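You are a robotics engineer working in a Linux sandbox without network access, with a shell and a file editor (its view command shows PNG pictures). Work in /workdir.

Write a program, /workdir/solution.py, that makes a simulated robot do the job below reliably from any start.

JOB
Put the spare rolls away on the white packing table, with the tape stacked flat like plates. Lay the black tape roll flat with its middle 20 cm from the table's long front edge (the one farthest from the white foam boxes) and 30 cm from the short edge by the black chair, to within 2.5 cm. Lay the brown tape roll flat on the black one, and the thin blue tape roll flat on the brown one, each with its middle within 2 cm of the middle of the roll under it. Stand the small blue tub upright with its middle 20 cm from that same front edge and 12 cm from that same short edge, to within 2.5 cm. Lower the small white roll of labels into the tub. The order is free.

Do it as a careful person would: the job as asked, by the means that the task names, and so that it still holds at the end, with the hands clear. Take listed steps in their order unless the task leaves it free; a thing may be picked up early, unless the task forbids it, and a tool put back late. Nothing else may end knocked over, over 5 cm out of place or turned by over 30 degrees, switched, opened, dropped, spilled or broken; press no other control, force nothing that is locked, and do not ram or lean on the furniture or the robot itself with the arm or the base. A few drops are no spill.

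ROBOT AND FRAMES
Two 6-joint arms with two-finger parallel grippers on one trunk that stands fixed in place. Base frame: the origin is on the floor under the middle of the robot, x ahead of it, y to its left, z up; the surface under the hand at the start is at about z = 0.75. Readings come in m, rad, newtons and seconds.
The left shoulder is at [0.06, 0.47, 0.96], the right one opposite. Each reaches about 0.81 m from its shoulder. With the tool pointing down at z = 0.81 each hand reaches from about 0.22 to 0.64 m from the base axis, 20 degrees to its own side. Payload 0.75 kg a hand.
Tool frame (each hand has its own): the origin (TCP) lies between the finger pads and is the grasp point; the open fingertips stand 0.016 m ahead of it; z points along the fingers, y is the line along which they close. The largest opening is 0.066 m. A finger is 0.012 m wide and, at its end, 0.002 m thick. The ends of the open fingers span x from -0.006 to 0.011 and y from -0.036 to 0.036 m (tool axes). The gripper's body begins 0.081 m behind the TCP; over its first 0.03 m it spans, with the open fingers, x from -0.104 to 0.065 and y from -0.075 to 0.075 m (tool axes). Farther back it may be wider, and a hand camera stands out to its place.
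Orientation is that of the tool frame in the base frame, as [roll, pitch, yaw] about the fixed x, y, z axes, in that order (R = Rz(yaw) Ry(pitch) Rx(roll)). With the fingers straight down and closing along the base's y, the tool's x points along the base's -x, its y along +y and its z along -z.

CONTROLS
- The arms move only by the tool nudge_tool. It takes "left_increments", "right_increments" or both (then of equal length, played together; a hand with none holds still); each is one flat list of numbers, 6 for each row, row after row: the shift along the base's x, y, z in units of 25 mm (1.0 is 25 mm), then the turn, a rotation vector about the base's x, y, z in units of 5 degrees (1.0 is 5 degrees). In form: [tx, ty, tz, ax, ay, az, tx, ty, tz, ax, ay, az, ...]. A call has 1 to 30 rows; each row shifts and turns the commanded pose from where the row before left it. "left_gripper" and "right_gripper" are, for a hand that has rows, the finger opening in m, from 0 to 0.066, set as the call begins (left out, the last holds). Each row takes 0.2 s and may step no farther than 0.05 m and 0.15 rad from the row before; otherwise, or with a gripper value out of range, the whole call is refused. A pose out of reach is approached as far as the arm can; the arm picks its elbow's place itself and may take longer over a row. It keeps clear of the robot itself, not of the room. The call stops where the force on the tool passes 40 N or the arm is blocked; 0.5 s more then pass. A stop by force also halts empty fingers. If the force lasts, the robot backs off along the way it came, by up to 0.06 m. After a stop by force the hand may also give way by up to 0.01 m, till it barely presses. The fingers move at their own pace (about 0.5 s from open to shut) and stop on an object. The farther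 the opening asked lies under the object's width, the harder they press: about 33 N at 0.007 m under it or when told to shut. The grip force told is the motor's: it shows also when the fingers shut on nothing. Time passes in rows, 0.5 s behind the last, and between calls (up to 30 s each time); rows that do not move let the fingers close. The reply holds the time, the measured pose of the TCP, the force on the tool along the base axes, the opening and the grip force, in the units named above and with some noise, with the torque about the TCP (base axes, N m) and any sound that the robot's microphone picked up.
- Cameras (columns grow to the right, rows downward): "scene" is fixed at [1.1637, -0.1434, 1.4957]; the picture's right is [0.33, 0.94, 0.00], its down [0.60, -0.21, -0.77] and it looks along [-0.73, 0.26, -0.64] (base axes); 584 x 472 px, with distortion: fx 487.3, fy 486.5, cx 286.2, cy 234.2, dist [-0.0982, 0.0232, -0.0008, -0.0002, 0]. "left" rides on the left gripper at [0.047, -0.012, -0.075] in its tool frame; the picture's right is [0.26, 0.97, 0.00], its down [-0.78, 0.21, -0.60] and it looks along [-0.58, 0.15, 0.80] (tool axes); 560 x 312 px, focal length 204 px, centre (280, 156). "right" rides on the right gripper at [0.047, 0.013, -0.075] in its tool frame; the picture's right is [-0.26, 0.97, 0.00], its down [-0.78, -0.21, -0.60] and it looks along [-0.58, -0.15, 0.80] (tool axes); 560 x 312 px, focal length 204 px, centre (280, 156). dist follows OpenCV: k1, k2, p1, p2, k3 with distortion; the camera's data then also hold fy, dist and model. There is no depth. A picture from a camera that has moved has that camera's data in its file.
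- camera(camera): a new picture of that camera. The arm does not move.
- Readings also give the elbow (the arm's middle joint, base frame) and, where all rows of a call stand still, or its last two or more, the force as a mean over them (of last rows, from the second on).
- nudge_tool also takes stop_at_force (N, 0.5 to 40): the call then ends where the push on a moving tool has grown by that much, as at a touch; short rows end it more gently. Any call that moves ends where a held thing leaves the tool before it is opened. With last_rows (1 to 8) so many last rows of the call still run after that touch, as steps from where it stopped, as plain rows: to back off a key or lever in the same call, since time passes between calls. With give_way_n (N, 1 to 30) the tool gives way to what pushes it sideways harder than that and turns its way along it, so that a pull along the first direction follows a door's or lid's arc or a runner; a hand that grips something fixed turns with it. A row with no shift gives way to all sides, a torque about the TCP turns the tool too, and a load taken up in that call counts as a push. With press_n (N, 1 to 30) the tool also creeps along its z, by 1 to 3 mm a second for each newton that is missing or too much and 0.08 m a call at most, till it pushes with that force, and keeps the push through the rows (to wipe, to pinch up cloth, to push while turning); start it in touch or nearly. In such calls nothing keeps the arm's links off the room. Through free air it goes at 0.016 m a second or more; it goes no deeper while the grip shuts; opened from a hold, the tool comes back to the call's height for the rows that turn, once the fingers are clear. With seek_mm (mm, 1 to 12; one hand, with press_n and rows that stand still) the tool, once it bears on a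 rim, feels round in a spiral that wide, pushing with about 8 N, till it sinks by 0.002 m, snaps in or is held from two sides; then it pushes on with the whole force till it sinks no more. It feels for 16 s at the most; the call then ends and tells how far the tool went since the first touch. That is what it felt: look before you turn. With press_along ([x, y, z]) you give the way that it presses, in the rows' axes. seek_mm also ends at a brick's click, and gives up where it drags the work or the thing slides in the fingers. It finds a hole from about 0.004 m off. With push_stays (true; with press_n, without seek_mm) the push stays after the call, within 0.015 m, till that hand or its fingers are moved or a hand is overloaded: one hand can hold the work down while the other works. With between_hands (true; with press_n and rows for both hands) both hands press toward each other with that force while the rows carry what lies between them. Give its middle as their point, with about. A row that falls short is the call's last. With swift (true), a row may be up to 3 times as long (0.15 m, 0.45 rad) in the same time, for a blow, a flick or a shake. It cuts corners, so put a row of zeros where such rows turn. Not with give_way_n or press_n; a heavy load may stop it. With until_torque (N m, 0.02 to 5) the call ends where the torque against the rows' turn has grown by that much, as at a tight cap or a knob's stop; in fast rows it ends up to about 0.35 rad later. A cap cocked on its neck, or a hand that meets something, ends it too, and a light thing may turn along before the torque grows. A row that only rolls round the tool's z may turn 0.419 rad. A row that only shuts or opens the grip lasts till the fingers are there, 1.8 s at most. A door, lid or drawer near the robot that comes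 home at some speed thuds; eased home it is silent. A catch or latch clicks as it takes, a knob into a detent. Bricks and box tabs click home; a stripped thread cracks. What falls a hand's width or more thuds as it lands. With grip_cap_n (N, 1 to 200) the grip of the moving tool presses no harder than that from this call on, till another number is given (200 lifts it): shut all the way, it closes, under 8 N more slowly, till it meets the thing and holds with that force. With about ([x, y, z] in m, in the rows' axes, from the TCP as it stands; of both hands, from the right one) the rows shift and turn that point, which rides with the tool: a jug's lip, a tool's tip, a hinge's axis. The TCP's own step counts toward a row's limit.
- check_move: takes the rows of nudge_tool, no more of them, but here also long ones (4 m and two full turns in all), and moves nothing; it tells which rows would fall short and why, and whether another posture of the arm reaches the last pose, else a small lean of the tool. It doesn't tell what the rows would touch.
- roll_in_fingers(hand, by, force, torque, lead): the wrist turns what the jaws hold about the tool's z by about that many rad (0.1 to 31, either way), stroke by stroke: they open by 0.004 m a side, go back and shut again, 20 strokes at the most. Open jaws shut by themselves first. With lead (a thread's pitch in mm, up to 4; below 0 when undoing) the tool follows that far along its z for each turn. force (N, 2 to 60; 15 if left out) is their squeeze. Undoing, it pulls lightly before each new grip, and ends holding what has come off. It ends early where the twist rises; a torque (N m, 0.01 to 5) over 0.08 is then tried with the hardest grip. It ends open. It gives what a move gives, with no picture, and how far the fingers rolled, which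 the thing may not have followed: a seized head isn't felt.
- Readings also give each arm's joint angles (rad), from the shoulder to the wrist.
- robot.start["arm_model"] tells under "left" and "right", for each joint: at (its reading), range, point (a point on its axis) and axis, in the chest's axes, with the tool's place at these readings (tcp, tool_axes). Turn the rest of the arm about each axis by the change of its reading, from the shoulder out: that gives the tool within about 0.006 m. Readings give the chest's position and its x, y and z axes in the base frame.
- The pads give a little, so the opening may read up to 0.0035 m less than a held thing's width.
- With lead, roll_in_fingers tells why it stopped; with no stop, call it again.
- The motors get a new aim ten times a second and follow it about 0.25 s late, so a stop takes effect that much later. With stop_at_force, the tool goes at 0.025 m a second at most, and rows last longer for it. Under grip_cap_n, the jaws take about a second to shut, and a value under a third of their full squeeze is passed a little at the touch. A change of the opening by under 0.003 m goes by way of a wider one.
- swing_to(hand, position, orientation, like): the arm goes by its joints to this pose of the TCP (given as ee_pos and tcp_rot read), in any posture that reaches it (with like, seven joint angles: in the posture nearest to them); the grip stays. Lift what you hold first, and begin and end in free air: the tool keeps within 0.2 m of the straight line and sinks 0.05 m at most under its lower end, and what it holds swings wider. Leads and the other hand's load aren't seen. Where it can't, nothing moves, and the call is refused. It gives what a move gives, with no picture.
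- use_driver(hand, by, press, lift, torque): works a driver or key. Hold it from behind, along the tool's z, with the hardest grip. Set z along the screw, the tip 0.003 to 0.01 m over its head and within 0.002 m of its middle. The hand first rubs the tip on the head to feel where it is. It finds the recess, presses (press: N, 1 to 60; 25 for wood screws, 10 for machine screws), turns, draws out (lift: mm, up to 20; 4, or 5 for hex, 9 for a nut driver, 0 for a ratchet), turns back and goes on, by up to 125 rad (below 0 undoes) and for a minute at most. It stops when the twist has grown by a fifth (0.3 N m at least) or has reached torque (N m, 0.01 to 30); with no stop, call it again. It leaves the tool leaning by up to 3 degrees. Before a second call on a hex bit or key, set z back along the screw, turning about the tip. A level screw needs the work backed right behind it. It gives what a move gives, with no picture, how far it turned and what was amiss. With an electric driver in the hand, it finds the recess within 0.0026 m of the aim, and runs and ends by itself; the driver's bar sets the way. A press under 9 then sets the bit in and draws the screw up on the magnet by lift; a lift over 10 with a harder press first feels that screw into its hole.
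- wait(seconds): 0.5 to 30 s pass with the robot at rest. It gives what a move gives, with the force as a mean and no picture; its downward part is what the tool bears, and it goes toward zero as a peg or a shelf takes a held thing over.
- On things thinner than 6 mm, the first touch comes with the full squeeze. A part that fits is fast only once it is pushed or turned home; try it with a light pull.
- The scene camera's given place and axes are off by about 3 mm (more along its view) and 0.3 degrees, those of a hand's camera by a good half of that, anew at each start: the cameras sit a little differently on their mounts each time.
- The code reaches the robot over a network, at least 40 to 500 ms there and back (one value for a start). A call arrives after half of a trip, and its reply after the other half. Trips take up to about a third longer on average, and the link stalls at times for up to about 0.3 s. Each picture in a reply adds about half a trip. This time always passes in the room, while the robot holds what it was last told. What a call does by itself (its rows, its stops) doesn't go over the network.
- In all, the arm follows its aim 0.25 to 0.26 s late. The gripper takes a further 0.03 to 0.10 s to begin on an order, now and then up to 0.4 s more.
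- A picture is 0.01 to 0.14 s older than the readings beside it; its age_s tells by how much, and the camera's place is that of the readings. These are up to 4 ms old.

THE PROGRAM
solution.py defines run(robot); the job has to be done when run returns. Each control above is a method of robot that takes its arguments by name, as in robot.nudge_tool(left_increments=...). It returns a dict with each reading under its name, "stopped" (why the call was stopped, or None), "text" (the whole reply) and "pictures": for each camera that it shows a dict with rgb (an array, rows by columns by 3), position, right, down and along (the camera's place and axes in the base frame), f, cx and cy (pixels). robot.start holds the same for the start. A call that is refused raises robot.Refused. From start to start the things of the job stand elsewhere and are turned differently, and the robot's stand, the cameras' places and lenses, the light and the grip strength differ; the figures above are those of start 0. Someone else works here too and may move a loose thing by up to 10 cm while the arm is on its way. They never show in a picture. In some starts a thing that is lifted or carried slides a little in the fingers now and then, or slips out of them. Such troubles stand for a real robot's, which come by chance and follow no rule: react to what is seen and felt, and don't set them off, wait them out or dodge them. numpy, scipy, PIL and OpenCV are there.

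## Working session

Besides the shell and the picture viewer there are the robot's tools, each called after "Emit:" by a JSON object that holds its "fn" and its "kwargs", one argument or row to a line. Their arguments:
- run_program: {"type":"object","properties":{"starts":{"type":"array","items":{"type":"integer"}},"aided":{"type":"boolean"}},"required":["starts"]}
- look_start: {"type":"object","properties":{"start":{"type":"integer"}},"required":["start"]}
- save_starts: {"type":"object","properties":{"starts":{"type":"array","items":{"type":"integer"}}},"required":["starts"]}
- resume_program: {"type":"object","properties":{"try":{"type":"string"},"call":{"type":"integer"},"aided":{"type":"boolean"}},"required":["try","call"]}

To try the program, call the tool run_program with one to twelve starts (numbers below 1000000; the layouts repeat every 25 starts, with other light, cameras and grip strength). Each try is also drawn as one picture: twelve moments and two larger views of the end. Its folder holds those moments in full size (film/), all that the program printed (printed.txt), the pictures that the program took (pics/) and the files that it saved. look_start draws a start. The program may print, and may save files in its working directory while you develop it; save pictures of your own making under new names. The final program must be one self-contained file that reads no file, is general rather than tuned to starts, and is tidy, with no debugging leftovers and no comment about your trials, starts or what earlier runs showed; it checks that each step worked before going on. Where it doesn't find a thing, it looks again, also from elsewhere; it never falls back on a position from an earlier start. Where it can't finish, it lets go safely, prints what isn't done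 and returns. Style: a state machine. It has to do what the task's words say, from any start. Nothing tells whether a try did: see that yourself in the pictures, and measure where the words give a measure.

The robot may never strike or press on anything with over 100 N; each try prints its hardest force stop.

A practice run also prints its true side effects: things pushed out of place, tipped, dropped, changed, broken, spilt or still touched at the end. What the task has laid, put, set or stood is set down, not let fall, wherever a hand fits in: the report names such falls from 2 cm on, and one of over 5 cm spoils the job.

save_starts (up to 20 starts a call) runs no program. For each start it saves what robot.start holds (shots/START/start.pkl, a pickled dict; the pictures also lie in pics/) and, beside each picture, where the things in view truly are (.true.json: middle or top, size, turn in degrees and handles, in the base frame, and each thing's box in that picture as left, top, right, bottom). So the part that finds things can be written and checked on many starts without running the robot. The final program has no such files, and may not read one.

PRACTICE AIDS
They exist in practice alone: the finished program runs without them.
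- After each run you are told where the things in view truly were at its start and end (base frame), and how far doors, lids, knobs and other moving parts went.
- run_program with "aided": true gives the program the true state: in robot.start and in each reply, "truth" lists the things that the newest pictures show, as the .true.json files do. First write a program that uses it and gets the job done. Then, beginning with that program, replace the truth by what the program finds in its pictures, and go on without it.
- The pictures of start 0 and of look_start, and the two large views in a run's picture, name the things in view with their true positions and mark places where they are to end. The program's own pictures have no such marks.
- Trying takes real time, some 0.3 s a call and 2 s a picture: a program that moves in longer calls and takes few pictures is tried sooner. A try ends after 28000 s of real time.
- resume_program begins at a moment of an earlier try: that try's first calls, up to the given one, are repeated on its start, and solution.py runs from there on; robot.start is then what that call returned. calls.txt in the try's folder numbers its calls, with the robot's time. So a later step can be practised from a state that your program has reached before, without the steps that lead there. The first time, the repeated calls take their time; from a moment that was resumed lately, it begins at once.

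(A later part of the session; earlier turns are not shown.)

View /workdir/tmp/m.png

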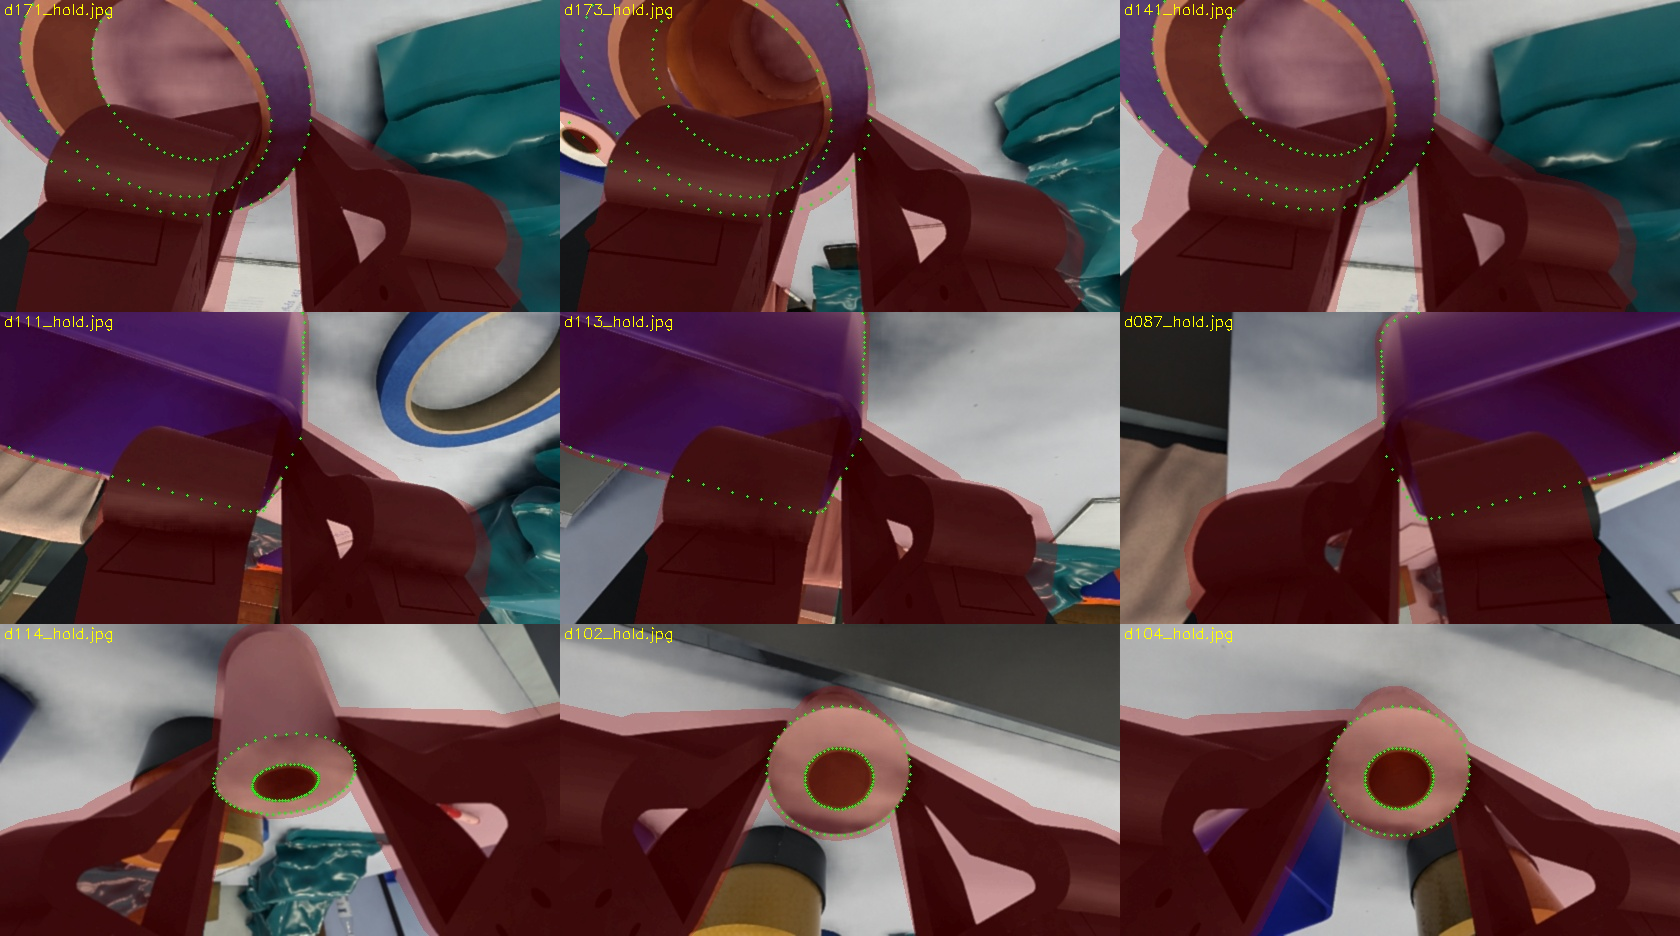

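```bash
cd /workdir && wc -l src/*.py && cat src/a_vision.py
```

```text
  445 src/a_vision.py
  196 src/b_scene.py
  234 src/c_arm.py
  199 src/d_plan.py
   77 src/dev.py
  397 src/e_job.py
 1548 total
"""Stack three rolls of tape and put a roll of labels into a tub on the packing table.

The scene camera finds the table's edges and the five things. The hand cameras
correct every grasp and every set-down. A state machine picks the next step from
what it sees, so a thing that was moved or that slipped is found and taken again.
"""
from collections import Counter
from dataclasses import dataclass, field, replace
from functools import cache

import cv2
import numpy as np
from scipy.ndimage import gaussian_filter1d, map_coordinates, maximum_filter1d
from scipy.optimize import least_squares
from scipy.spatial.transform import Rotation

UP = np.array([0.0, 0.0, 1.0])
TABLE_Z = 0.75
SEARCH_AREA = ((0.15, 0.82), (-0.5, 0.62))
CELL = 0.01
TUB_FLOOR = 0.004
DOUBTFUL, FOUND, SURE = 0.4, 0.55, 0.75     # levels of a fit's quality
PLATFORM = np.array([[-0.18, -0.61, 0.79], [0.18, 0.61, 0.84]])


# ---------------------------------------------------------------- geometry

def turn(vector):
    """Rotation matrix of a rotation vector."""
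    return Rotation.from_rotvec(vector).as_matrix()


def turn_vector(matrix):
    return Rotation.from_matrix(matrix).as_rotvec()


def turn_about(axis, angle):
    """Rotation matrices about the x, y or z axis (0, 1 or 2) for any array of angles."""
    i, j = (axis + 1) % 3, (axis + 2) % 3
    matrix = np.zeros(np.shape(angle) + (3, 3))
    matrix[..., axis, axis] = 1
    matrix[..., i, i] = matrix[..., j, j] = np.cos(angle)
    matrix[..., j, i], matrix[..., i, j] = np.sin(angle), -np.sin(angle)
    return matrix


def yaw_matrix(angle):
    return turn_about(2, angle)


def turn_onto(a, b):
    """Shortest rotation that takes the unit vector a to the unit vector b."""
    axis = np.cross(a, b)
    sine = np.linalg.norm(axis)
    return turn(axis / max(sine, 1e-9) * np.arctan2(sine, a @ b))


def unit(v):
    return v / np.maximum(np.linalg.norm(v, axis=-1, keepdims=True), 1e-9)


def ramp(x, zero, one):
    return np.clip((x - zero) / (one - zero), 0.0, 1.0)


def grid(*ranges):
    return np.stack(np.meshgrid(*ranges, indexing="ij"), -1).reshape(-1, len(ranges))


def flat_shifts(reach, step):
    steps = np.arange(-round(reach / step), round(reach / step) + 1) * step
    return grid(steps, steps, [0.0])


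def frame(axes, position):
    """Poses as 4 x 4 matrices."""
    pose = np.zeros(np.broadcast_shapes(np.shape(axes)[:-2], np.shape(position)[:-1]) + (4, 4))
    pose[..., :3, :3], pose[..., :3, 3], pose[..., 3, 3] = axes, position, 1
    return pose


def shifted(pose, shift):
    return frame(pose[..., :3, :3], pose[..., :3, 3] + shift)


def backed_off(pose, distance):
    """A tool pose drawn back along its fingers."""
    return shifted(pose, -distance * pose[..., :3, 2])


def placed_at(pose, points):
    return points @ np.swapaxes(pose[..., :3, :3], -1, -2) + pose[..., None, :3, 3]


def step_between(a, b):
    """Shift and rotation vector from pose a to pose b."""
    return b[:3, 3] - a[:3, 3], turn_vector(b[:3, :3] @ a[:3, :3].T)


def poses_between(a, b, parts):
    shift, rotation = step_between(a, b)
    return frame(turn(parts[:, None] * rotation) @ a[:3, :3], a[:3, 3] + parts[:, None] * shift)


# ---------------------------------------------------------------- the things

@dataclass(frozen=True)
class Shape:
    """An upright solid whose section is a rounded rectangle (a circle for the rolls)."""
    name: str
    colour: str
    height: float
    radius: float               # of the corners, at the top
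    bore: float = 0.0           # inner radius of a roll
    core: float = 0.0           # outer radius of a roll's cardboard core
    straight: tuple = (0.0, 0.0)  # half lengths of the straight sides
    taper: tuple = (0.0, 0.0)   # how much narrower the foot is, on each side

    @property
    def is_round(self):
        return self.straight == (0.0, 0.0)

    @property
    def wall(self):
        return self.radius - self.bore if self.is_round else 0.002

    @property
    def extent(self):
        return float(np.hypot(*self.straight) + self.radius)

    @cache
    def loops(self):
        """Points round the outer edges of the top and of the foot, and their outward normals."""
        half = UP * self.height / 2
        if self.is_round:
            angle = np.linspace(0, 2 * np.pi, 56, endpoint=False)
            normal = np.c_[np.cos(angle), np.sin(angle), 0 * angle]
            return normal * self.radius + half, normal * self.radius - half, normal
        signs = np.array([[1, 1, 0], [-1, 1, 0], [-1, -1, 0], [1, -1, 0]])
        spots, normals = [], []
        for k in range(4):
            for angle in (k + np.linspace(0, 1, 5)) * np.pi / 2:
                spots.append(signs[k])
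                normals.append([np.cos(angle), np.sin(angle), 0.0])
            for part in np.linspace(0, 1, int(self.straight[k % 2] / 0.0035))[1:-1]:
                spots.append(signs[k] + part * (signs[(k + 1) % 4] - signs[k]))
                normals.append(normals[-1])
        spots, normal = np.array(spots), np.array(normals)
        top = spots * [*self.straight, 0] + self.radius * normal
        return top + half, top - spots * [*self.taper, 0] - half, normal


BLACK = Shape("black tape roll", "black", 0.048, 0.0575, bore=0.038, core=0.0413)
BROWN = Shape("brown tape roll", "brown", 0.048, 0.0535, bore=0.038, core=0.038)
BLUE = Shape("blue tape roll", "blue", 0.025, 0.056, bore=0.038, core=0.0413)
LABELS = Shape("roll of labels", "paper", 0.074, 0.027, bore=0.011, core=0.013)
TUB = Shape("blue tub", "navy", 0.088, 0.011, straight=(0.054, 0.028), taper=(0.006, 0.008))
TAPES = (BLACK, BROWN, BLUE)
SHAPES = (*TAPES, TUB, LABELS)


@dataclass
class Thing:
    """A shape at a pose, how much of its edges lay in view, and how well those matched."""
    shape: Shape
    centre: np.ndarray
    axes: np.ndarray = field(default_factory=lambda: np.eye(3))
    quality: float = 0.0
    shown: float = 0.0

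    @property
    def pose(self):
        return frame(self.axes, self.centre)

    def at(self, pose):
        return replace(self, centre=pose[:3, 3], axes=pose[:3, :3])

    @property
    def lean(self):
        return float(np.arccos(np.clip(self.axes[2, 2], -1, 1)))

    def moved(self, rotation, about, shift=0.0):
        return replace(self, centre=about + rotation @ (self.centre - about) + shift,
                       axes=rotation @ self.axes)

    @property
    def foot(self):
        return float(self.hull()[:, 2].min())

    @property
    def top(self):
        return float(self.hull()[:, 2].max())

    def offset_from(self, point):
        return float(np.hypot(*(self.centre[:2] - point[:2])))

    def distance(self, points, hollow=True):
        """Signed distance of points from this thing's wall, or from all of its volume."""
        shape = self.shape
        local = (points - self.centre) @ self.axes
        down = np.clip(0.5 - local[..., 2:] / shape.height, 0, 1)
        corner = abs(local[..., :2]) - shape.straight + down * shape.taper
        across = (np.linalg.norm(np.maximum(corner, 0), axis=-1)
                  + np.minimum(corner.max(-1), 0) - shape.radius)
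        if hollow:
            across = np.maximum(across, -across - shape.wall)
        beyond = abs(local[..., 2]) - shape.height / 2
        return (np.hypot(np.maximum(across, 0), np.maximum(beyond, 0))
                + np.minimum(np.maximum(across, beyond), 0))

    def hull(self):
        return self.centre + np.vstack(self.shape.loops()[:2]) @ self.axes.T

    def edges(self, eye):
        """The edges seen from eye, as (colour, points, tangents, way into that colour)."""
        shape, axes = self.shape, self.axes
        if shape.is_round and (eye - self.centre) @ axes[:, 2] < 0:
            axes = axes * [1, -1, -1]
        eye = (eye - self.centre) @ axes
        top, foot, normal = shape.loops()
        half = UP * shape.height / 2
        along = np.cross(UP, normal)
        facing = np.sum(np.cross(along, top - foot) * (eye - top), 1)
        side = facing > 0
        at_top, at_foot = side != (eye[2] > half[2]), side != (eye[2] < -half[2])
        parts = [(top[at_top], along[at_top]), (foot[at_foot], along[at_foot])]
        for i in np.flatnonzero(side != np.roll(side, -1)):
            j = (i + 1) % len(side)
            w = facing[i] / (facing[i] - facing[j])
            a, b = top[i] + w * (top[j] - top[i]), foot[i] + w * (foot[j] - foot[i])
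            steps = np.linspace(0.15, 0.85, int(shape.height / 0.008))[:, None]
            parts.append((a + steps * (b - a), np.tile(unit(b - a), (len(steps), 1))))
        outline, outline_along = (np.vstack(p) for p in zip(*parts))
        if shape is LABELS:
            found = [("paper", top, along, -normal),
                     ("brown", normal * shape.core + half, along, -normal)]
        else:
            found = [(shape.colour, outline, outline_along, -outline)]
        if shape.is_round and shape is not LABELS:
            upper, lower = normal * shape.bore + half, normal * shape.bore - half
            through = lower + (eye - lower) * shape.height / (eye[2] + half[2])
            far = np.hypot(*through.T[:2]) < shape.bore - 0.004
            through = upper + (upper - eye) * shape.height / max(eye[2] - half[2], 1e-3)
            near = np.hypot(*through.T[:2]) < shape.bore
            found.append(("brown", lower[far], along[far], normal[far]))
            if shape is BROWN:
                found.append(("dim", upper[~near], along[~near], -normal[~near]))
                found.append(("brown", upper[near], along[near], normal[near]))
            elif shape is BLACK:
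                found.append(("brown", normal * shape.core + half, along, -normal))
            else:
                found.append(("blue", normal * shape.core + half, along, normal))
        result = []
        for colour, p, tangent, hint in found:
            across = unit(np.cross(tangent, eye - p))
            across *= np.sign(np.sum(across * hint, 1))[:, None]
            result.append((colour, self.centre + p @ axes.T, tangent @ axes.T, across @ axes.T))
        return result


def standing(shape, xy, foot=TABLE_Z, yaw=0.0):
    return Thing(shape, np.array([xy[0], xy[1], foot + shape.height / 2]), yaw_matrix(yaw))


def rests_on(thing, under):
    """Whether a roll lies flat on another one, or the labels are down in the tub."""
    if under.shape is TUB:
        return (thing.shape is LABELS and under.lean < 0.3 and thing.foot < under.top - 0.03
                and under.distance(thing.centre, hollow=False) < 0)
    return (thing.lean < 0.15 and abs(thing.foot - under.top) < 0.012
            and thing.offset_from(under.centre) < under.shape.radius)


# ---------------------------------------------------------------- pictures

COLOURS = ("black", "brown", "blue", "navy", "paper", "dim")


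class Picture:
    """A camera picture, white-balanced on the table, with a soft mask for each colour."""

    def __init__(self, shot):
        self.eye = np.array(shot["position"], float)
        self.axes = Rotation.from_matrix([shot["right"], shot["down"], shot["along"]]).as_matrix()
        self.focal = np.array([shot["f"], shot.get("fy", shot["f"])])
        self.middle = np.array([shot["cx"], shot["cy"]]) - 0.5
        self.distortion = np.array(shot.get("dist", np.zeros(5)), float)
        rgb = cv2.GaussianBlur(np.asarray(shot["rgb"], np.float32), (0, 0), 0.6)
        self.size = np.array(rgb.shape[1::-1])
        self.hidden = np.zeros(rgb.shape[:2], np.uint8)
        self.tone = rgb / self.table_white(rgb)
        r, g, b = np.moveaxis(self.tone, 2, 0)
        light = (r + g + b) / 3
        warmth = (r - b) / (r + b + 0.1)
        hue = (g - r) / (np.maximum(b - r, 0) + 0.02)
        bluish = ramp(-warmth, 0.05, 0.14)
        masks = {
            "black": ramp(light, 0.6, 0.42) * ramp(abs(warmth), 0.17, 0.1),
            "brown": ramp(warmth, 0.07, 0.15),
            "blue": bluish * ramp(hue, 0.12, 0.22) * ramp(hue, 0.75, 0.55),
            "navy": bluish * ramp(hue, 0.24, 0.14),
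            "paper": np.maximum(ramp(light + 4 * warmth, 1.02, 1.2) * ramp(light, 0.55, 0.7),
                                ramp(warmth, 0.015, 0.04) * ramp(warmth, 0.16, 0.11) * ramp(light, 0.3, 0.45)),
            "dim": ramp(light, 0.48, 0.3),
        }
        self.masks = np.stack([masks[name] for name in COLOURS])
        self.light, self.green = light, g - (r + b) / 2
        self.bare = (light > 0.45) & (abs(warmth) < 0.08)

    def correct(self, motion):
        """Move the camera to where it truly is."""
        self.eye, self.axes = placed_at(motion, self.eye[None])[0], self.axes @ motion[:3, :3].T

    def table_white(self, rgb):
        spots = grid(np.arange(0.22, 0.8, 0.005), np.arange(-0.3, 0.75, 0.005), [TABLE_Z])
        pixels = self.project(spots)
        u, v = np.unique(np.round(pixels[self.shows(pixels)]).astype(int), axis=0).T
        seen = rgb[v, u] if len(u) > 200 else rgb.reshape(-1, 3)
        light = seen.min(1)
        return np.maximum(np.median(seen[light >= 0.8 * np.percentile(light, 95)], 0), 1.0)

    def project(self, points):
        x, y, depth = np.moveaxis((points - self.eye) @ self.axes.T, -1, 0)
        depth = np.maximum(depth, 2e-3)
        x, y = x / depth, y / depth
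        k1, k2, p1, p2, k3 = self.distortion
        r2 = np.minimum(x * x + y * y, 1.2)
        gain = 1 + r2 * (k1 + r2 * (k2 + r2 * k3))
        bent = np.stack([x * gain + 2 * p1 * x * y + p2 * (r2 + 2 * x * x),
                         y * gain + 2 * p2 * x * y + p1 * (r2 + 2 * y * y)], -1)
        return bent * self.focal + self.middle

    def cell(self, pixels):
        u, v = np.moveaxis(np.clip(np.round(pixels), 0, self.size - 1).astype(int), -1, 0)
        return v, u

    def shows(self, pixels, hidden=None):
        inside = np.all((pixels > 2) & (pixels < self.size - 3), -1)
        return inside & ((self.hidden if hidden is None else hidden)[self.cell(pixels)] == 0)

    def cover(self, mask, points, margin=2):
        """Paint the convex body spanned by points into mask."""
        outline = cv2.convexHull(np.clip(self.project(points), -4000, 4000).astype(np.int32))
        cv2.fillConvexPoly(mask, outline, 1)
        cv2.polylines(mask, [outline], True, 1, 2 * margin + 1)

    def pixel_size(self, point):
        return float(np.linalg.norm(point - self.eye) / self.focal[0])

    def hidden_from(self, thing, others):
        """Mask of what the robot and the other things hide of this thing."""
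        mask = self.hidden.copy()
        for other in others:
            apart = other.centre - thing.centre
            if np.hypot(*apart[:2]) < 0.04:
                in_front = other.shape is LABELS or (apart[2] > 0 and thing.shape is not LABELS)
            else:
                in_front = apart[:2] @ (self.eye - (other.centre + thing.centre) / 2)[:2] > 0
            if in_front:
                self.cover(mask, other.hull(), 1)
            elif thing.shape in TAPES and rests_on(thing, other):
                seam = thing.shape.loops()[2] * thing.shape.bore - UP * thing.shape.height / 2
                cv2.polylines(mask, [self.project(placed_at(thing.pose, seam)).astype(np.int32)], True, 1, 5)
        return mask


# ---------------------------------------------------------------- fitting things to pictures

def edge_table(picture, thing):
    """All edge samples of a thing in flat arrays: colour index, point, tangent, inward way."""
    edges = thing.edges(picture.eye)
    colour = np.concatenate([np.full(len(p), COLOURS.index(c)) for c, p, _, _ in edges])
    return (colour, *(np.vstack([edge[k] for edge in edges]) for k in (1, 2, 3)))


def blend(match, seen, colour):
    """One figure for how well the edges match: every colour that is in view must show."""
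    of_colour = colour[:, None] == np.unique(colour)
    shown = (1.0 * seen) @ of_colour
    share = ((match * seen) @ of_colour + 0.6) / (shown + 3)
    weight = shown / (shown + 4) + 0.01
    return np.exp(np.sum(weight * np.log(share), -1) / weight.sum(-1))


def scan(picture, thing, shifts, hidden):
    """The best of the given shifts of a thing, by the colours on both sides of its edges."""
    colour, points, _, inward = (column[::2] for column in edge_table(picture, thing))
    offset = inward * max(0.004, 1.5 * picture.pixel_size(thing.centre))
    points = points + shifts[:, None]
    inner, outer = picture.project(points + offset), picture.project(points - offset)
    seen = picture.shows(inner, hidden) & picture.shows(outer, hidden)
    match = picture.masks[(colour, *picture.cell(inner))]
    match = match * (1 - 0.8 * picture.masks[(colour, *picture.cell(outer))])
    score = blend(match, seen, colour)
    best = np.argmax(score * np.exp(-np.sum(shifts ** 2, 1) / 0.12 ** 2))
    return replace(thing, centre=thing.centre + shifts[best], quality=float(score[best]))


def measure_edges(picture, thing, hidden, reach):
    """Look across each edge for the colour step: points, normals, offsets (px), strengths."""
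    colour, points, tangent, inward = edge_table(picture, thing)
    pixels = picture.project(points)
    normal = unit(picture.project(points + 1e-4 * tangent) - pixels)[:, ::-1] * [1, -1]
    normal *= np.sign(np.sum(normal * (picture.project(points + 1e-4 * inward) - pixels), 1))[:, None]
    pad = 4 if picture.pixel_size(thing.centre) < 0.0015 else 3
    steps = np.arange(-int(2 * reach) - pad, int(2 * reach) + pad + 1) / 2
    line = pixels[:, None] + steps[:, None] * normal[:, None]
    where = [line[..., 1], line[..., 0]]
    tone = np.stack([map_coordinates(picture.tone[..., k], where, order=1, mode="nearest")
                     for k in range(3)], -1)
    slope = np.linalg.norm(np.gradient(tone, axis=1), axis=2)
    slope = gaussian_filter1d(slope, 0.8, axis=1)
    share = picture.masks[(colour[:, None], *picture.cell(line))]
    match = np.clip(share[:, 2 * pad:] - share[:, :-2 * pad], 0, 1)
    match *= picture.shows(line[:, pad:-pad], hidden)
    before, here, after = (slope[:, pad + k:len(steps) - pad + k] for k in (-1, 0, 1))
    match *= (here >= before) & (here >= after)
    best = np.argmax(match * np.sqrt(here) * np.exp(-0.7 * (steps[pad:-pad] / reach) ** 2), 1)
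    pick = np.arange(len(best)), best
    bend = np.minimum(before[pick] - 2 * here[pick] + after[pick], -1e-6)
    offset = steps[pad:-pad][best] + np.clip(0.25 * (before[pick] - after[pick]) / bend, -0.3, 0.3)
    return colour, points, normal, offset, ramp(match[pick], 0.1, 0.5), picture.shows(pixels, hidden)


def refine(picture, thing, hidden, spread, prior=None):
    """Fit a pose to the edges. spread: how far each of the six pose values may be from prior."""
    prior = prior or thing
    spread = np.maximum(spread, 1e-6)
    fine = max(1.0, 0.0012 / picture.pixel_size(thing.centre))
    for reach in np.array([5, 4, 3, 2.5, 2, 2, 1.5]) * fine:
        colour, points, normal, offset, strength, seen = measure_edges(picture, thing, hidden, max(reach, 2))
        pixels = picture.project(points)
        ways = [np.broadcast_to(a, points.shape) for a in np.eye(3)]
        ways += [np.cross(a, points - thing.centre) for a in np.eye(3)]
        slopes = np.stack([np.sum((picture.project(points + 1e-5 * w) - pixels) * normal, 1)
                           for w in ways], 1) / 1e-5
        strayed = np.r_[thing.centre - prior.centre, turn_vector(thing.axes @ prior.axes.T)]
        step = np.zeros(6)
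        for _ in range(4):
            weight = strength * seen / (1 + ((offset - slopes @ step) / (0.35 * reach)) ** 2) / 4
            normal_matrix = (slopes.T * weight) @ slopes + np.diag(spread ** -2)
            step = np.linalg.solve(normal_matrix, (slopes.T * weight) @ offset - strayed / spread ** 2)
        thing = thing.moved(turn(step[3:]), thing.centre, step[:3])
    match = strength * ramp(abs(offset - slopes @ step), 1.0 + 0.8 * fine, 0.8 + 0.4 * fine)
    return replace(thing, quality=float(blend(match, seen, colour)), shown=float(seen.mean()))
```

```bash
cd /workdir && cat src/b_scene.py
```

```text
# ---------------------------------------------------------------- reading the scene

@dataclass
class Table:
    """The corner between the front edge and the short edge on the robot's right."""
    corner: np.ndarray
    yaw: float

    def spot(self, from_front, from_short):
        return self.corner + yaw_matrix(self.yaw) @ [from_front, from_short, 0.0]

    def margin(self, points):
        """How far points lie inside of these two edges."""
        return np.min(((points - self.corner) @ yaw_matrix(self.yaw))[..., :2], -1)


def edge_steps(picture, hidden, yaw, axis, places, span):
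    """Step from floor to table across lines: one row for each place, nan where hidden."""
    axes = yaw_matrix(yaw)
    points = places[:, None, None] * axes[:, axis] + span[:, None] * axes[:, 1 - axis] + UP * TABLE_Z
    pixels = picture.project(points)
    inward = 1.2 * unit(picture.project(points + 1e-3 * axes[:, axis]) - pixels)

    def across(image, width):
        inner, outer = (map_coordinates(image, [p[..., 1], p[..., 0]], order=1, mode="nearest")
                        for p in (pixels + width * inward, pixels - width * inward))
        return inner - outer

    # The table is brighter than the floor and, in the robot's shadow too, less green.
    greener = gaussian_filter1d(across(picture.green, 1.5), 2, axis=1)
    step = across(picture.light, 1) - 8 * greener
    step *= picture.bare[picture.cell(pixels + 3 * inward)]
    return np.where(picture.shows(pixels, hidden), step, np.nan)


def find_table(picture, things):
    """The innermost long straight steps toward the robot and toward its right, or None."""
    hidden = picture.hidden.copy()
    for body in [grid(*PLATFORM.T)] + [thing.hull() for thing in things]:
        picture.cover(hidden, body)
    places = np.arange(0.05, 0.45, 0.002), np.arange(-0.62, 0.1, 0.002)
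    spans = np.arange(-0.2, 0.9, 0.01), np.arange(0.22, 0.8, 0.005)

    def support(yaw, axis):
        step = edge_steps(picture, hidden, yaw, axis, places[axis], spans[axis])
        shown = np.isfinite(step).sum(1) + 8
        return (np.nansum(ramp(step, 0.03, 0.11), 1) / shown,
                np.nansum(np.clip(step, 0, 0.4), 1) / shown)

    def sharpness(yaw):
        return sum(np.max(np.prod(support(yaw, axis), 0)) for axis in (0, 1))

    yaw = max(np.radians(np.arange(-10, 10.1, 1.0)), key=sharpness)
    yaw = max(yaw + np.radians(np.arange(-0.75, 0.8, 0.125)), key=sharpness)
    corner = []
    for axis in (0, 1):
        share, strength = support(yaw, axis)
        if share.max() < 0.4:
            return None
        inner_end = places[axis][share > 0.75 * share.max()][-1]
        near = np.flatnonzero(abs(places[axis] - inner_end + 0.002) < 0.013)
        weight = np.maximum(strength[near] - 0.7 * strength[near].max(), 0)
        corner.append(weight @ places[axis][near] / weight.sum())
    return Table(yaw_matrix(yaw) @ [*corner, TABLE_Z], float(yaw))


def fit_near(picture, guess, others, reach):
    """Fit a thing within reach of a guess; its height stays, and its lean if it lies flat."""
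    hidden = picture.hidden_from(guess, others)
    found = scan(picture, guess, flat_shifts(reach, 0.005), hidden)
    lean = 0.15 if guess.lean > 0.1 else 0.0
    yaw = 0.2 if lean or not guess.shape.is_round else 0.0
    return refine(picture, found, hidden, [0.05, 0.05, lean / 50, lean, lean, yaw])


def search_table(picture, shape, postures, others):
    """Look all over the table for a shape in the given postures; the few best fits."""
    tell = picture.masks[COLOURS.index("brown" if shape is BLACK else shape.colour)]
    total = cv2.integral(tell * (picture.hidden == 0))
    anchors = grid(*(np.arange(low, high, 0.05) for low, high in SEARCH_AREA), [TABLE_Z])
    box = grid([-0.025, 0.025], [-0.025, 0.025], [0, shape.height])
    pixels = picture.project(anchors[:, None] + box)
    (v0, u0), (v1, u1) = picture.cell(pixels.min(1)), picture.cell(pixels.max(1))
    share = (total[v1, u1] - total[v0, u1] - total[v1, u0] + total[v0, u0]) / ((v1 - v0) * (u1 - u0) + 1)
    guesses = []
    for anchor in anchors[share > 0.03]:
        for axes in postures:
            thing = Thing(shape, np.zeros(3), axes)
            thing.centre = anchor - UP * thing.foot
            guesses.append(scan(picture, thing, flat_shifts(0.025, 0.00625), picture.hidden))
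    guesses.sort(key=lambda thing: -thing.quality)
    return [fit_near(picture, guess, others, 0.01) for guess in guesses[:5]]


def postures(shape, upset):
    """How a shape may rest: upright or, after a fall, leaning or on its side."""
    if not upset:
        return [yaw_matrix(a) for a in np.radians([0] if shape.is_round else np.arange(0, 180, 15))]
    leans = [[0, np.pi / 2, 0]]
    if shape in (BLACK, BROWN, BLUE):
        leans += [[0, lean, 0] for lean in (0.3, 0.55, 0.85, 1.15)]
    tipped = [turn(lean) for lean in leans]
    if shape is TUB:
        tipped.append(turn([np.pi / 2, 0, 0]))
    return [yaw_matrix(a) @ axes for axes in tipped for a in np.radians(np.arange(0, 360, 20))]


def in_view(picture, thing, others):
    """The share of a thing's edges that the picture can show."""
    pixels = picture.project(edge_table(picture, thing)[1])
    return picture.shows(pixels, picture.hidden_from(thing, others)).mean()


def find_thing(picture, shape, last, others):
    """The best pose of one shape among the others: where it last was, on or in them, or anywhere."""
    def possible(thing):
        return thing.shown > 0.15 and all(
            rests_on(thing, other) or rests_on(other, thing)
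            or other.distance(thing.hull(), hollow=shape is LABELS).min() > -0.009 for other in others)

    def best(found):
        return max(filter(possible, found), key=lambda thing: thing.quality + 0.2 * thing.shown,
                   default=None)

    found = [fit_near(picture, last, others, 0.01)] if last else []
    if found and found[0].quality > SURE and possible(found[0]):
        return found[0]
    for other in others:
        if other.lean > 0.15 or shape is TUB or other.shape is LABELS:
            continue
        if (other.shape is TUB) != (shape is LABELS):
            continue
        foot = other.foot + TUB_FLOOR if other.shape is TUB else other.top
        raised = fit_near(picture, standing(shape, other.centre, foot), others, 0.045)
        if rests_on(raised, other):
            found.append(raised)
    for upset in (False, True):
        thing = best(found)
        if thing and thing.quality > (FOUND if upset else SURE):
            break
        found += [thing for thing in search_table(picture, shape, postures(shape, upset), others)
                  if thing.shown > 0.35]
    thing = best(found)
    return thing if thing and thing.quality > DOUBTFUL else None


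def find_things(picture, shapes, last):
    """The shapes in a picture; one that is hidden stays where it last was, with nothing shown.

    A second round follows a change, since it then knows better what hides what.
    """
    things = dict(last)
    for _ in range(2):
        before = dict(things)
        for shape in shapes:
            hint = things.pop(shape, None) or last.get(shape)
            others = list(things.values())
            if hint and in_view(picture, hint, others) < 0.2:
                things[shape] = replace(hint, shown=0.0)
            elif thing := find_thing(picture, shape, hint, others):
                things[shape] = thing
        if not changes(before, things):
            break
    return things


def changes(before, after):
    """The shapes that came, went or moved."""
    return [shape for shape in SHAPES if (shape in before) != (shape in after) or shape in before
            and np.linalg.norm(before[shape].centre - after[shape].centre) > 0.012]


def find_clutter(picture, table, things):
    """Over a grid on the table, the distance from whatever else shows there (below 0 inside it)."""
    hidden = picture.hidden.copy()
    for body in [grid(*PLATFORM.T)] + [thing.hull() for thing in things]:
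        picture.cover(hidden, body, 5)
    xs, ys = (np.arange(low, high + 0.1, CELL) for low, high in SEARCH_AREA)
    spots = grid(xs, ys, [TABLE_Z + 0.01])
    pixels = picture.project(spots)
    covered = cv2.erode((~picture.bare).astype(np.uint8), np.ones((3, 3), np.uint8))
    taken = picture.shows(pixels, hidden) & (covered[picture.cell(pixels)] > 0) & (table.margin(spots) > 0.03)
    taken = taken.reshape(len(xs), len(ys)).astype(np.uint8)
    outside, inside = (cv2.distanceTransform(mask, cv2.DIST_L2, 5) for mask in (1 - taken, taken))
    return np.clip(CELL * (outside - inside), -0.1, 1.0)


def fit_close_up(picture, guess, others, shifts, height_spread, lean_spread):
    """Fit a thing to a hand camera's picture, with its height and lean left somewhat free."""
    hidden = picture.hidden_from(guess, others)
    yaw_spread = lean_spread if guess.shape.is_round else max(lean_spread, 0.03)
    spread = [2 * height_spread, 2 * height_spread, height_spread, lean_spread, lean_spread, yaw_spread]
    rough = scan(picture, guess, shifts, hidden)
    return refine(picture, refine(picture, rough, hidden, spread), hidden, spread, rough)
```

```bash
cd /workdir && cat src/c_arm.py
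```

```text
# ---------------------------------------------------------------- the arms

# One finger's outer corners in the tool frame, with y counted from half the opening.
FINGER_WEDGE = np.array([[-0.002, -0.002, 0.017], [0.011, -0.002, 0.017], [0.011, 0.001, 0.017],
                         [-0.002, 0.001, 0.017], [0.02, 0.003, -0.031], [0.02, 0.026, -0.031],
                         [-0.012, 0.026, -0.031], [-0.021, 0.006, -0.056], [-0.021, 0.028, -0.056],
                         [0.02, 0.028, -0.062], [0.02, 0.007, -0.062], [0.0, 0.007, -0.075]])
FINGER_KNUCKLE = np.array([[x, y, z] for y in (0.005, 0.028) for x, z in
                           ((0.02, -0.036), (0.026, -0.043), (0.0285, -0.05), (0.026, -0.056),
                            (0.021, -0.06), (0.0, -0.075), (0.0, -0.04))])
HAND_BOXES = (grid([-0.035, 0.035], [-0.078, 0.078], [-0.075, -0.125]),
              grid([-0.107, 0.07], [-0.035, 0.035], [-0.075, -0.15]),
              grid([-0.045, 0.045], [-0.04, 0.04], [-0.12, -0.23]))
TOOL_IN_WRIST = np.array([[0.0, 0.0, 1.0], [0.0, 1.0, 0.0], [-1.0, 0.0, 0.0]])
# Joints: waist, lift of the upper arm, bend of the elbow, then the wrist's roll, pitch and twist.
FRICTION = np.array([0.003, 0.02, 0.009, 0.002, 0.004, 0.002])      # how far each trails its aim
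ERROR_SPREAD = np.r_[np.radians([1, 0.7, 0.7, 3, 2, 3]), 0.01, 0.01]
LONGEST_REACH = 0.598
WIDE_OPEN = 0.066
TRAVEL_Z = 1.0


def on_both_fingers(points, opening):
    return [(points + [0, opening / 2, 0]) * [1, side, 1] for side in (1, -1)]


class Arm:
    """One arm. Its poses are given in the scene camera's frame.

    The joints' readings are off by errors that the hand camera's sightings reveal,
    and the joints trail their aims, so every aim leads by the friction and the sag.
    """

    def __init__(self, robot, side):
        self.robot, self.side = robot, side
        model = robot.start["arm_model"][side]
        points = np.array([*model["point"], model["tcp"]]) + robot.start["chest position"]
        self.shoulder = points[1]
        self.upper, self.fore, self.hand = np.linalg.norm(np.diff(points[1::2], axis=0), axis=1)
        self.outward = np.sign(self.shoulder[1])
        self.errors = np.zeros(8)       # six joint errors, and the shift to the scene camera's frame
        self.sightings = []
        self.heading, self.sag = np.zeros(6), np.zeros(6)
        self.take(robot.start)
        self.aim = self.reading
        self.parked = False

    def take(self, reply):
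        axes = Rotation.from_euler("xyz", reply[self.side + "_tcp_rot"]).as_matrix()
        self.reading = frame(axes, reply[self.side + "_ee_pos"])
        self.joints = self.solve(self.reading)
        self.gap = reply[self.side + "_finger_gap"]

    # -- geometry

    def forward(self, joints):
        waist, lift, bend, roll, pitch, twist = np.moveaxis(joints, -1, 0)
        upper = yaw_matrix(waist) @ turn_about(1, -lift)
        fore = upper @ turn_about(1, bend)
        axes = fore @ turn_about(0, roll) @ turn_about(1, pitch) @ turn_about(0, twist) @ TOOL_IN_WRIST
        return frame(axes, self.shoulder + self.upper * upper[..., 0] + self.fore * fore[..., 0]
                     + self.hand * axes[..., 2])

    def wrist_from_shoulder(self, pose):
        return backed_off(pose, self.hand)[..., :3, 3] - self.shoulder

    def solve(self, pose, limit=0.605):
        """Joints for tool poses; a wrist beyond the limit is drawn in at the same height."""
        x, y, z = np.moveaxis(self.wrist_from_shoulder(pose), -1, 0)
        out = np.minimum(np.hypot(x, y), np.sqrt(np.maximum(limit ** 2 - z * z, 0.01)))
        cosine = (out * out + z * z - self.upper ** 2 - self.fore ** 2) / (2 * self.upper * self.fore)
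        waist, bend = np.arctan2(y, x), np.arccos(np.clip(cosine, -1, 1))
        lift = np.arctan2(z, out) + np.arctan2(self.fore * np.sin(bend),
                                               self.upper + self.fore * np.cos(bend))
        m = turn_about(1, lift - bend) @ yaw_matrix(-waist) @ pose[..., :3, :3] @ TOOL_IN_WRIST.T
        return np.stack([waist, lift, bend, np.arctan2(m[..., 1, 0], -m[..., 2, 0]),
                         np.arccos(np.clip(m[..., 0, 0], -1, 1)),
                         np.arctan2(m[..., 0, 1], m[..., 0, 2])], -1)

    def true_pose(self, joints, errors):
        return shifted(self.forward(joints + errors[:6]), np.r_[errors[6:], 0])

    @property
    def pose(self):
        return self.true_pose(self.joints, self.errors)

    def joints_for(self, pose):
        return self.solve(shifted(pose, -np.r_[self.errors[6:], 0]), LONGEST_REACH) - self.errors[:6]

    def strain(self, pose):
        """How awkward tool poses are for this arm; infinite where it cannot take them."""
        _, lift, _, roll, pitch, twist = np.moveaxis(self.joints_for(pose), -1, 0)
        reach = np.linalg.norm(self.wrist_from_shoulder(pose) - np.r_[self.errors[6:], 0], axis=-1)
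        room = np.linalg.norm(pose[..., :2, 3] - self.shoulder[:2], axis=-1)
        limits = np.stack([(reach - 0.545) / 0.048, (0.24 - room) / 0.07, (0.28 - lift) / 0.095,
                           (pitch - 1.9) / 0.22, (0.7 - pitch) / 0.35, (abs(roll) - 0.8) / 0.8,
                           (abs(twist) - 2.2) / 0.65])
        tilt = np.arccos(np.clip(-pose[..., 2, 2], -1, 1))
        cost = np.sum(np.maximum(limits, 0) ** 2, 0) + 0.8 * tilt ** 2 + 0.1 * roll ** 2 + 0.03 * twist ** 2
        return np.where(limits.max(0) > 1, np.inf, cost)

    def finger_parts(self):
        return [placed_at(self.pose, finger) for part in (FINGER_WEDGE, FINGER_KNUCKLE)
                for finger in on_both_fingers(part, self.gap)]

    def body_parts(self):
        """Convex bodies that enclose the whole arm."""
        waist, lift = self.joints[:2]
        elbow = self.shoulder + self.upper * (yaw_matrix(waist) @ turn_about(1, -lift))[:, 0]
        chain = self.shoulder - 0.1 * UP, self.shoulder, elbow, backed_off(self.pose, self.hand)[:3, 3]
        ball = 0.06 * unit(grid(*[[-1.0, 0.0, 1.0]] * 3))
        links = [np.vstack([a + ball, b + ball]) for a, b in zip(chain, chain[1:])]
        return links + [placed_at(self.pose, box) for box in HAND_BOXES] + self.finger_parts()

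    # -- the hand camera

    def picture(self):
        picture = Picture(self.robot.camera(camera=self.side)["pictures"][self.side])
        picture.correct(self.pose @ np.linalg.inv(self.reading))
        for part in self.finger_parts():
            picture.cover(picture.hidden, part, 4)
        return picture

    def calibrate(self, picture, pairs):
        """Fit the errors to all things seen so far; pairs hold (seen by the hand, known)."""
        before = self.pose
        for seen, known in pairs:
            loose = {TUB: [0.005, 0.005, 0.003, 0.03, 0.03, 0.06],
                     LABELS: [0.003, 0.003, 0.003, 0.08, 0.08, np.inf]}
            spread = np.array(loose.get(seen.shape, [0.003, 0.003, 0.002, 0.015, 0.015, np.inf]))
            self.sightings.append((self.joints, np.linalg.inv(before) @ seen.pose, known.pose,
                                   spread / seen.shown))
        if not pairs:
            return
        joints, in_tool, known, spread = (np.array(column) for column in zip(*self.sightings))

        def misfit(scaled):
            seen = self.true_pose(joints, scaled * ERROR_SPREAD) @ in_tool
            turned = turn_vector(seen[:, :3, :3] @ np.swapaxes(known[:, :3, :3], 1, 2))
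            return np.r_[scaled, (np.c_[seen[:, :3, 3] - known[:, :3, 3], turned] / spread).ravel()]

        self.errors = least_squares(misfit, self.errors / ERROR_SPREAD, loss="soft_l1").x * ERROR_SPREAD
        picture.correct(self.pose @ np.linalg.inv(before))

    # -- moving

    def send(self, aims, opening=None):
        """Play the aims as rows. False if the robot stopped on the way."""
        rows = []
        for aim in aims:
            shift, rotation = step_between(self.aim, aim)
            parts = int(max(np.linalg.norm(shift) / 0.048, np.linalg.norm(rotation) / 0.145)) + 1
            rows += [np.r_[shift / 0.025, rotation / np.radians(5)] / parts] * parts
            self.aim = aim
        grip = {} if opening is None else {self.side + "_gripper": opening}
        for first in range(0, len(rows), 30):
            increments = {self.side + "_increments": np.concatenate(rows[first:first + 30]).tolist()}
            reply = self.robot.nudge_tool(**increments, **grip)
            self.take(reply)
            if reply["stopped"]:
                self.aim, self.heading = self.forward(self.joints + self.sag), np.zeros(6)
                return False
        return True

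    def drive(self, path, free=True):
        """Go through joint readings. In free air the miss at the end tells the sag."""
        aims, anchor = [], self.joints
        for joints in path:
            moving = abs(joints - anchor) > 0.002
            self.heading = np.where(moving, np.sign(joints - anchor), self.heading)
            anchor = np.where(moving, joints, anchor)
            aims.append(self.forward(joints + self.sag + self.heading * FRICTION))
        self.parked = False
        if not self.send(aims):
            return False
        if free:
            self.sag = np.clip(self.sag + path[-1] - self.joints, -0.12, 0.12)
        return True

    def go(self, *poses, pace=0.02, free=True):
        """Go in straight lines, at pace metres a row."""
        path, last = [], self.pose
        for pose in poses:
            shift, rotation = step_between(last, pose)
            rows = int(max(np.linalg.norm(shift), 0.25 * np.linalg.norm(rotation)) / pace) + 1
            path += list(self.joints_for(poses_between(last, pose, np.arange(1, rows + 1) / rows)))
            last = pose
        return self.drive(path, free)

    def miss(self, pose):
        return pose[:3, 3] - self.pose[:3, 3]

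    def settle(self, pose, within=0.0025):
        """Go to a pose in free air and correct what is left."""
        for _ in range(4):
            if not self.go(pose, pace=0.015):
                return False
            if np.linalg.norm(self.miss(pose)) < within:
                break
        return np.linalg.norm(self.miss(pose)) < 0.008

    def swing(self, joints):
        """Turn the joints evenly; for the long ways high above the table."""
        change = joints - self.joints
        shift, _ = step_between(self.reading, self.forward(joints))
        rows = int(max(abs(change).max(), abs(change[0] - change[5]), 3 * np.linalg.norm(shift)) / 0.12) + 1
        return self.drive(self.joints + np.outer(np.arange(1, rows + 1) / rows, change))

    def high_above(self, pose):
        return shifted(pose, UP * max(TRAVEL_Z - pose[2, 3], 0))

    def travel(self, pose):
        """Go up, across and down to a pose."""
        if self.pose[2, 3] < TRAVEL_Z - 0.03 and not self.go(self.high_above(self.pose), pace=0.035):
            return False
        return self.swing(self.joints_for(self.high_above(pose))) and self.go(pose, pace=0.03)

    def pointing_down(self, waist, out, height):
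        axes = yaw_matrix(waist)
        position = self.shoulder + out * axes[:, 0] + UP * (height - self.shoulder[2])
        return frame(axes * [-1, 1, -1], position)

    def park(self):
        """Fold the arm beside the robot, out of the scene camera's and the other arm's way."""
        if not self.parked:
            self.parked = self.travel(self.pointing_down(self.outward * 1.45, 0.22, TRAVEL_Z + 0.03))
        return self.parked

    def grip(self, opening):
        """Set the fingers, with the arm at ease where it stands."""
        at_ease = self.forward(self.joints + self.sag + self.heading * FRICTION)
        return self.send([at_ease] * 4, opening)
```

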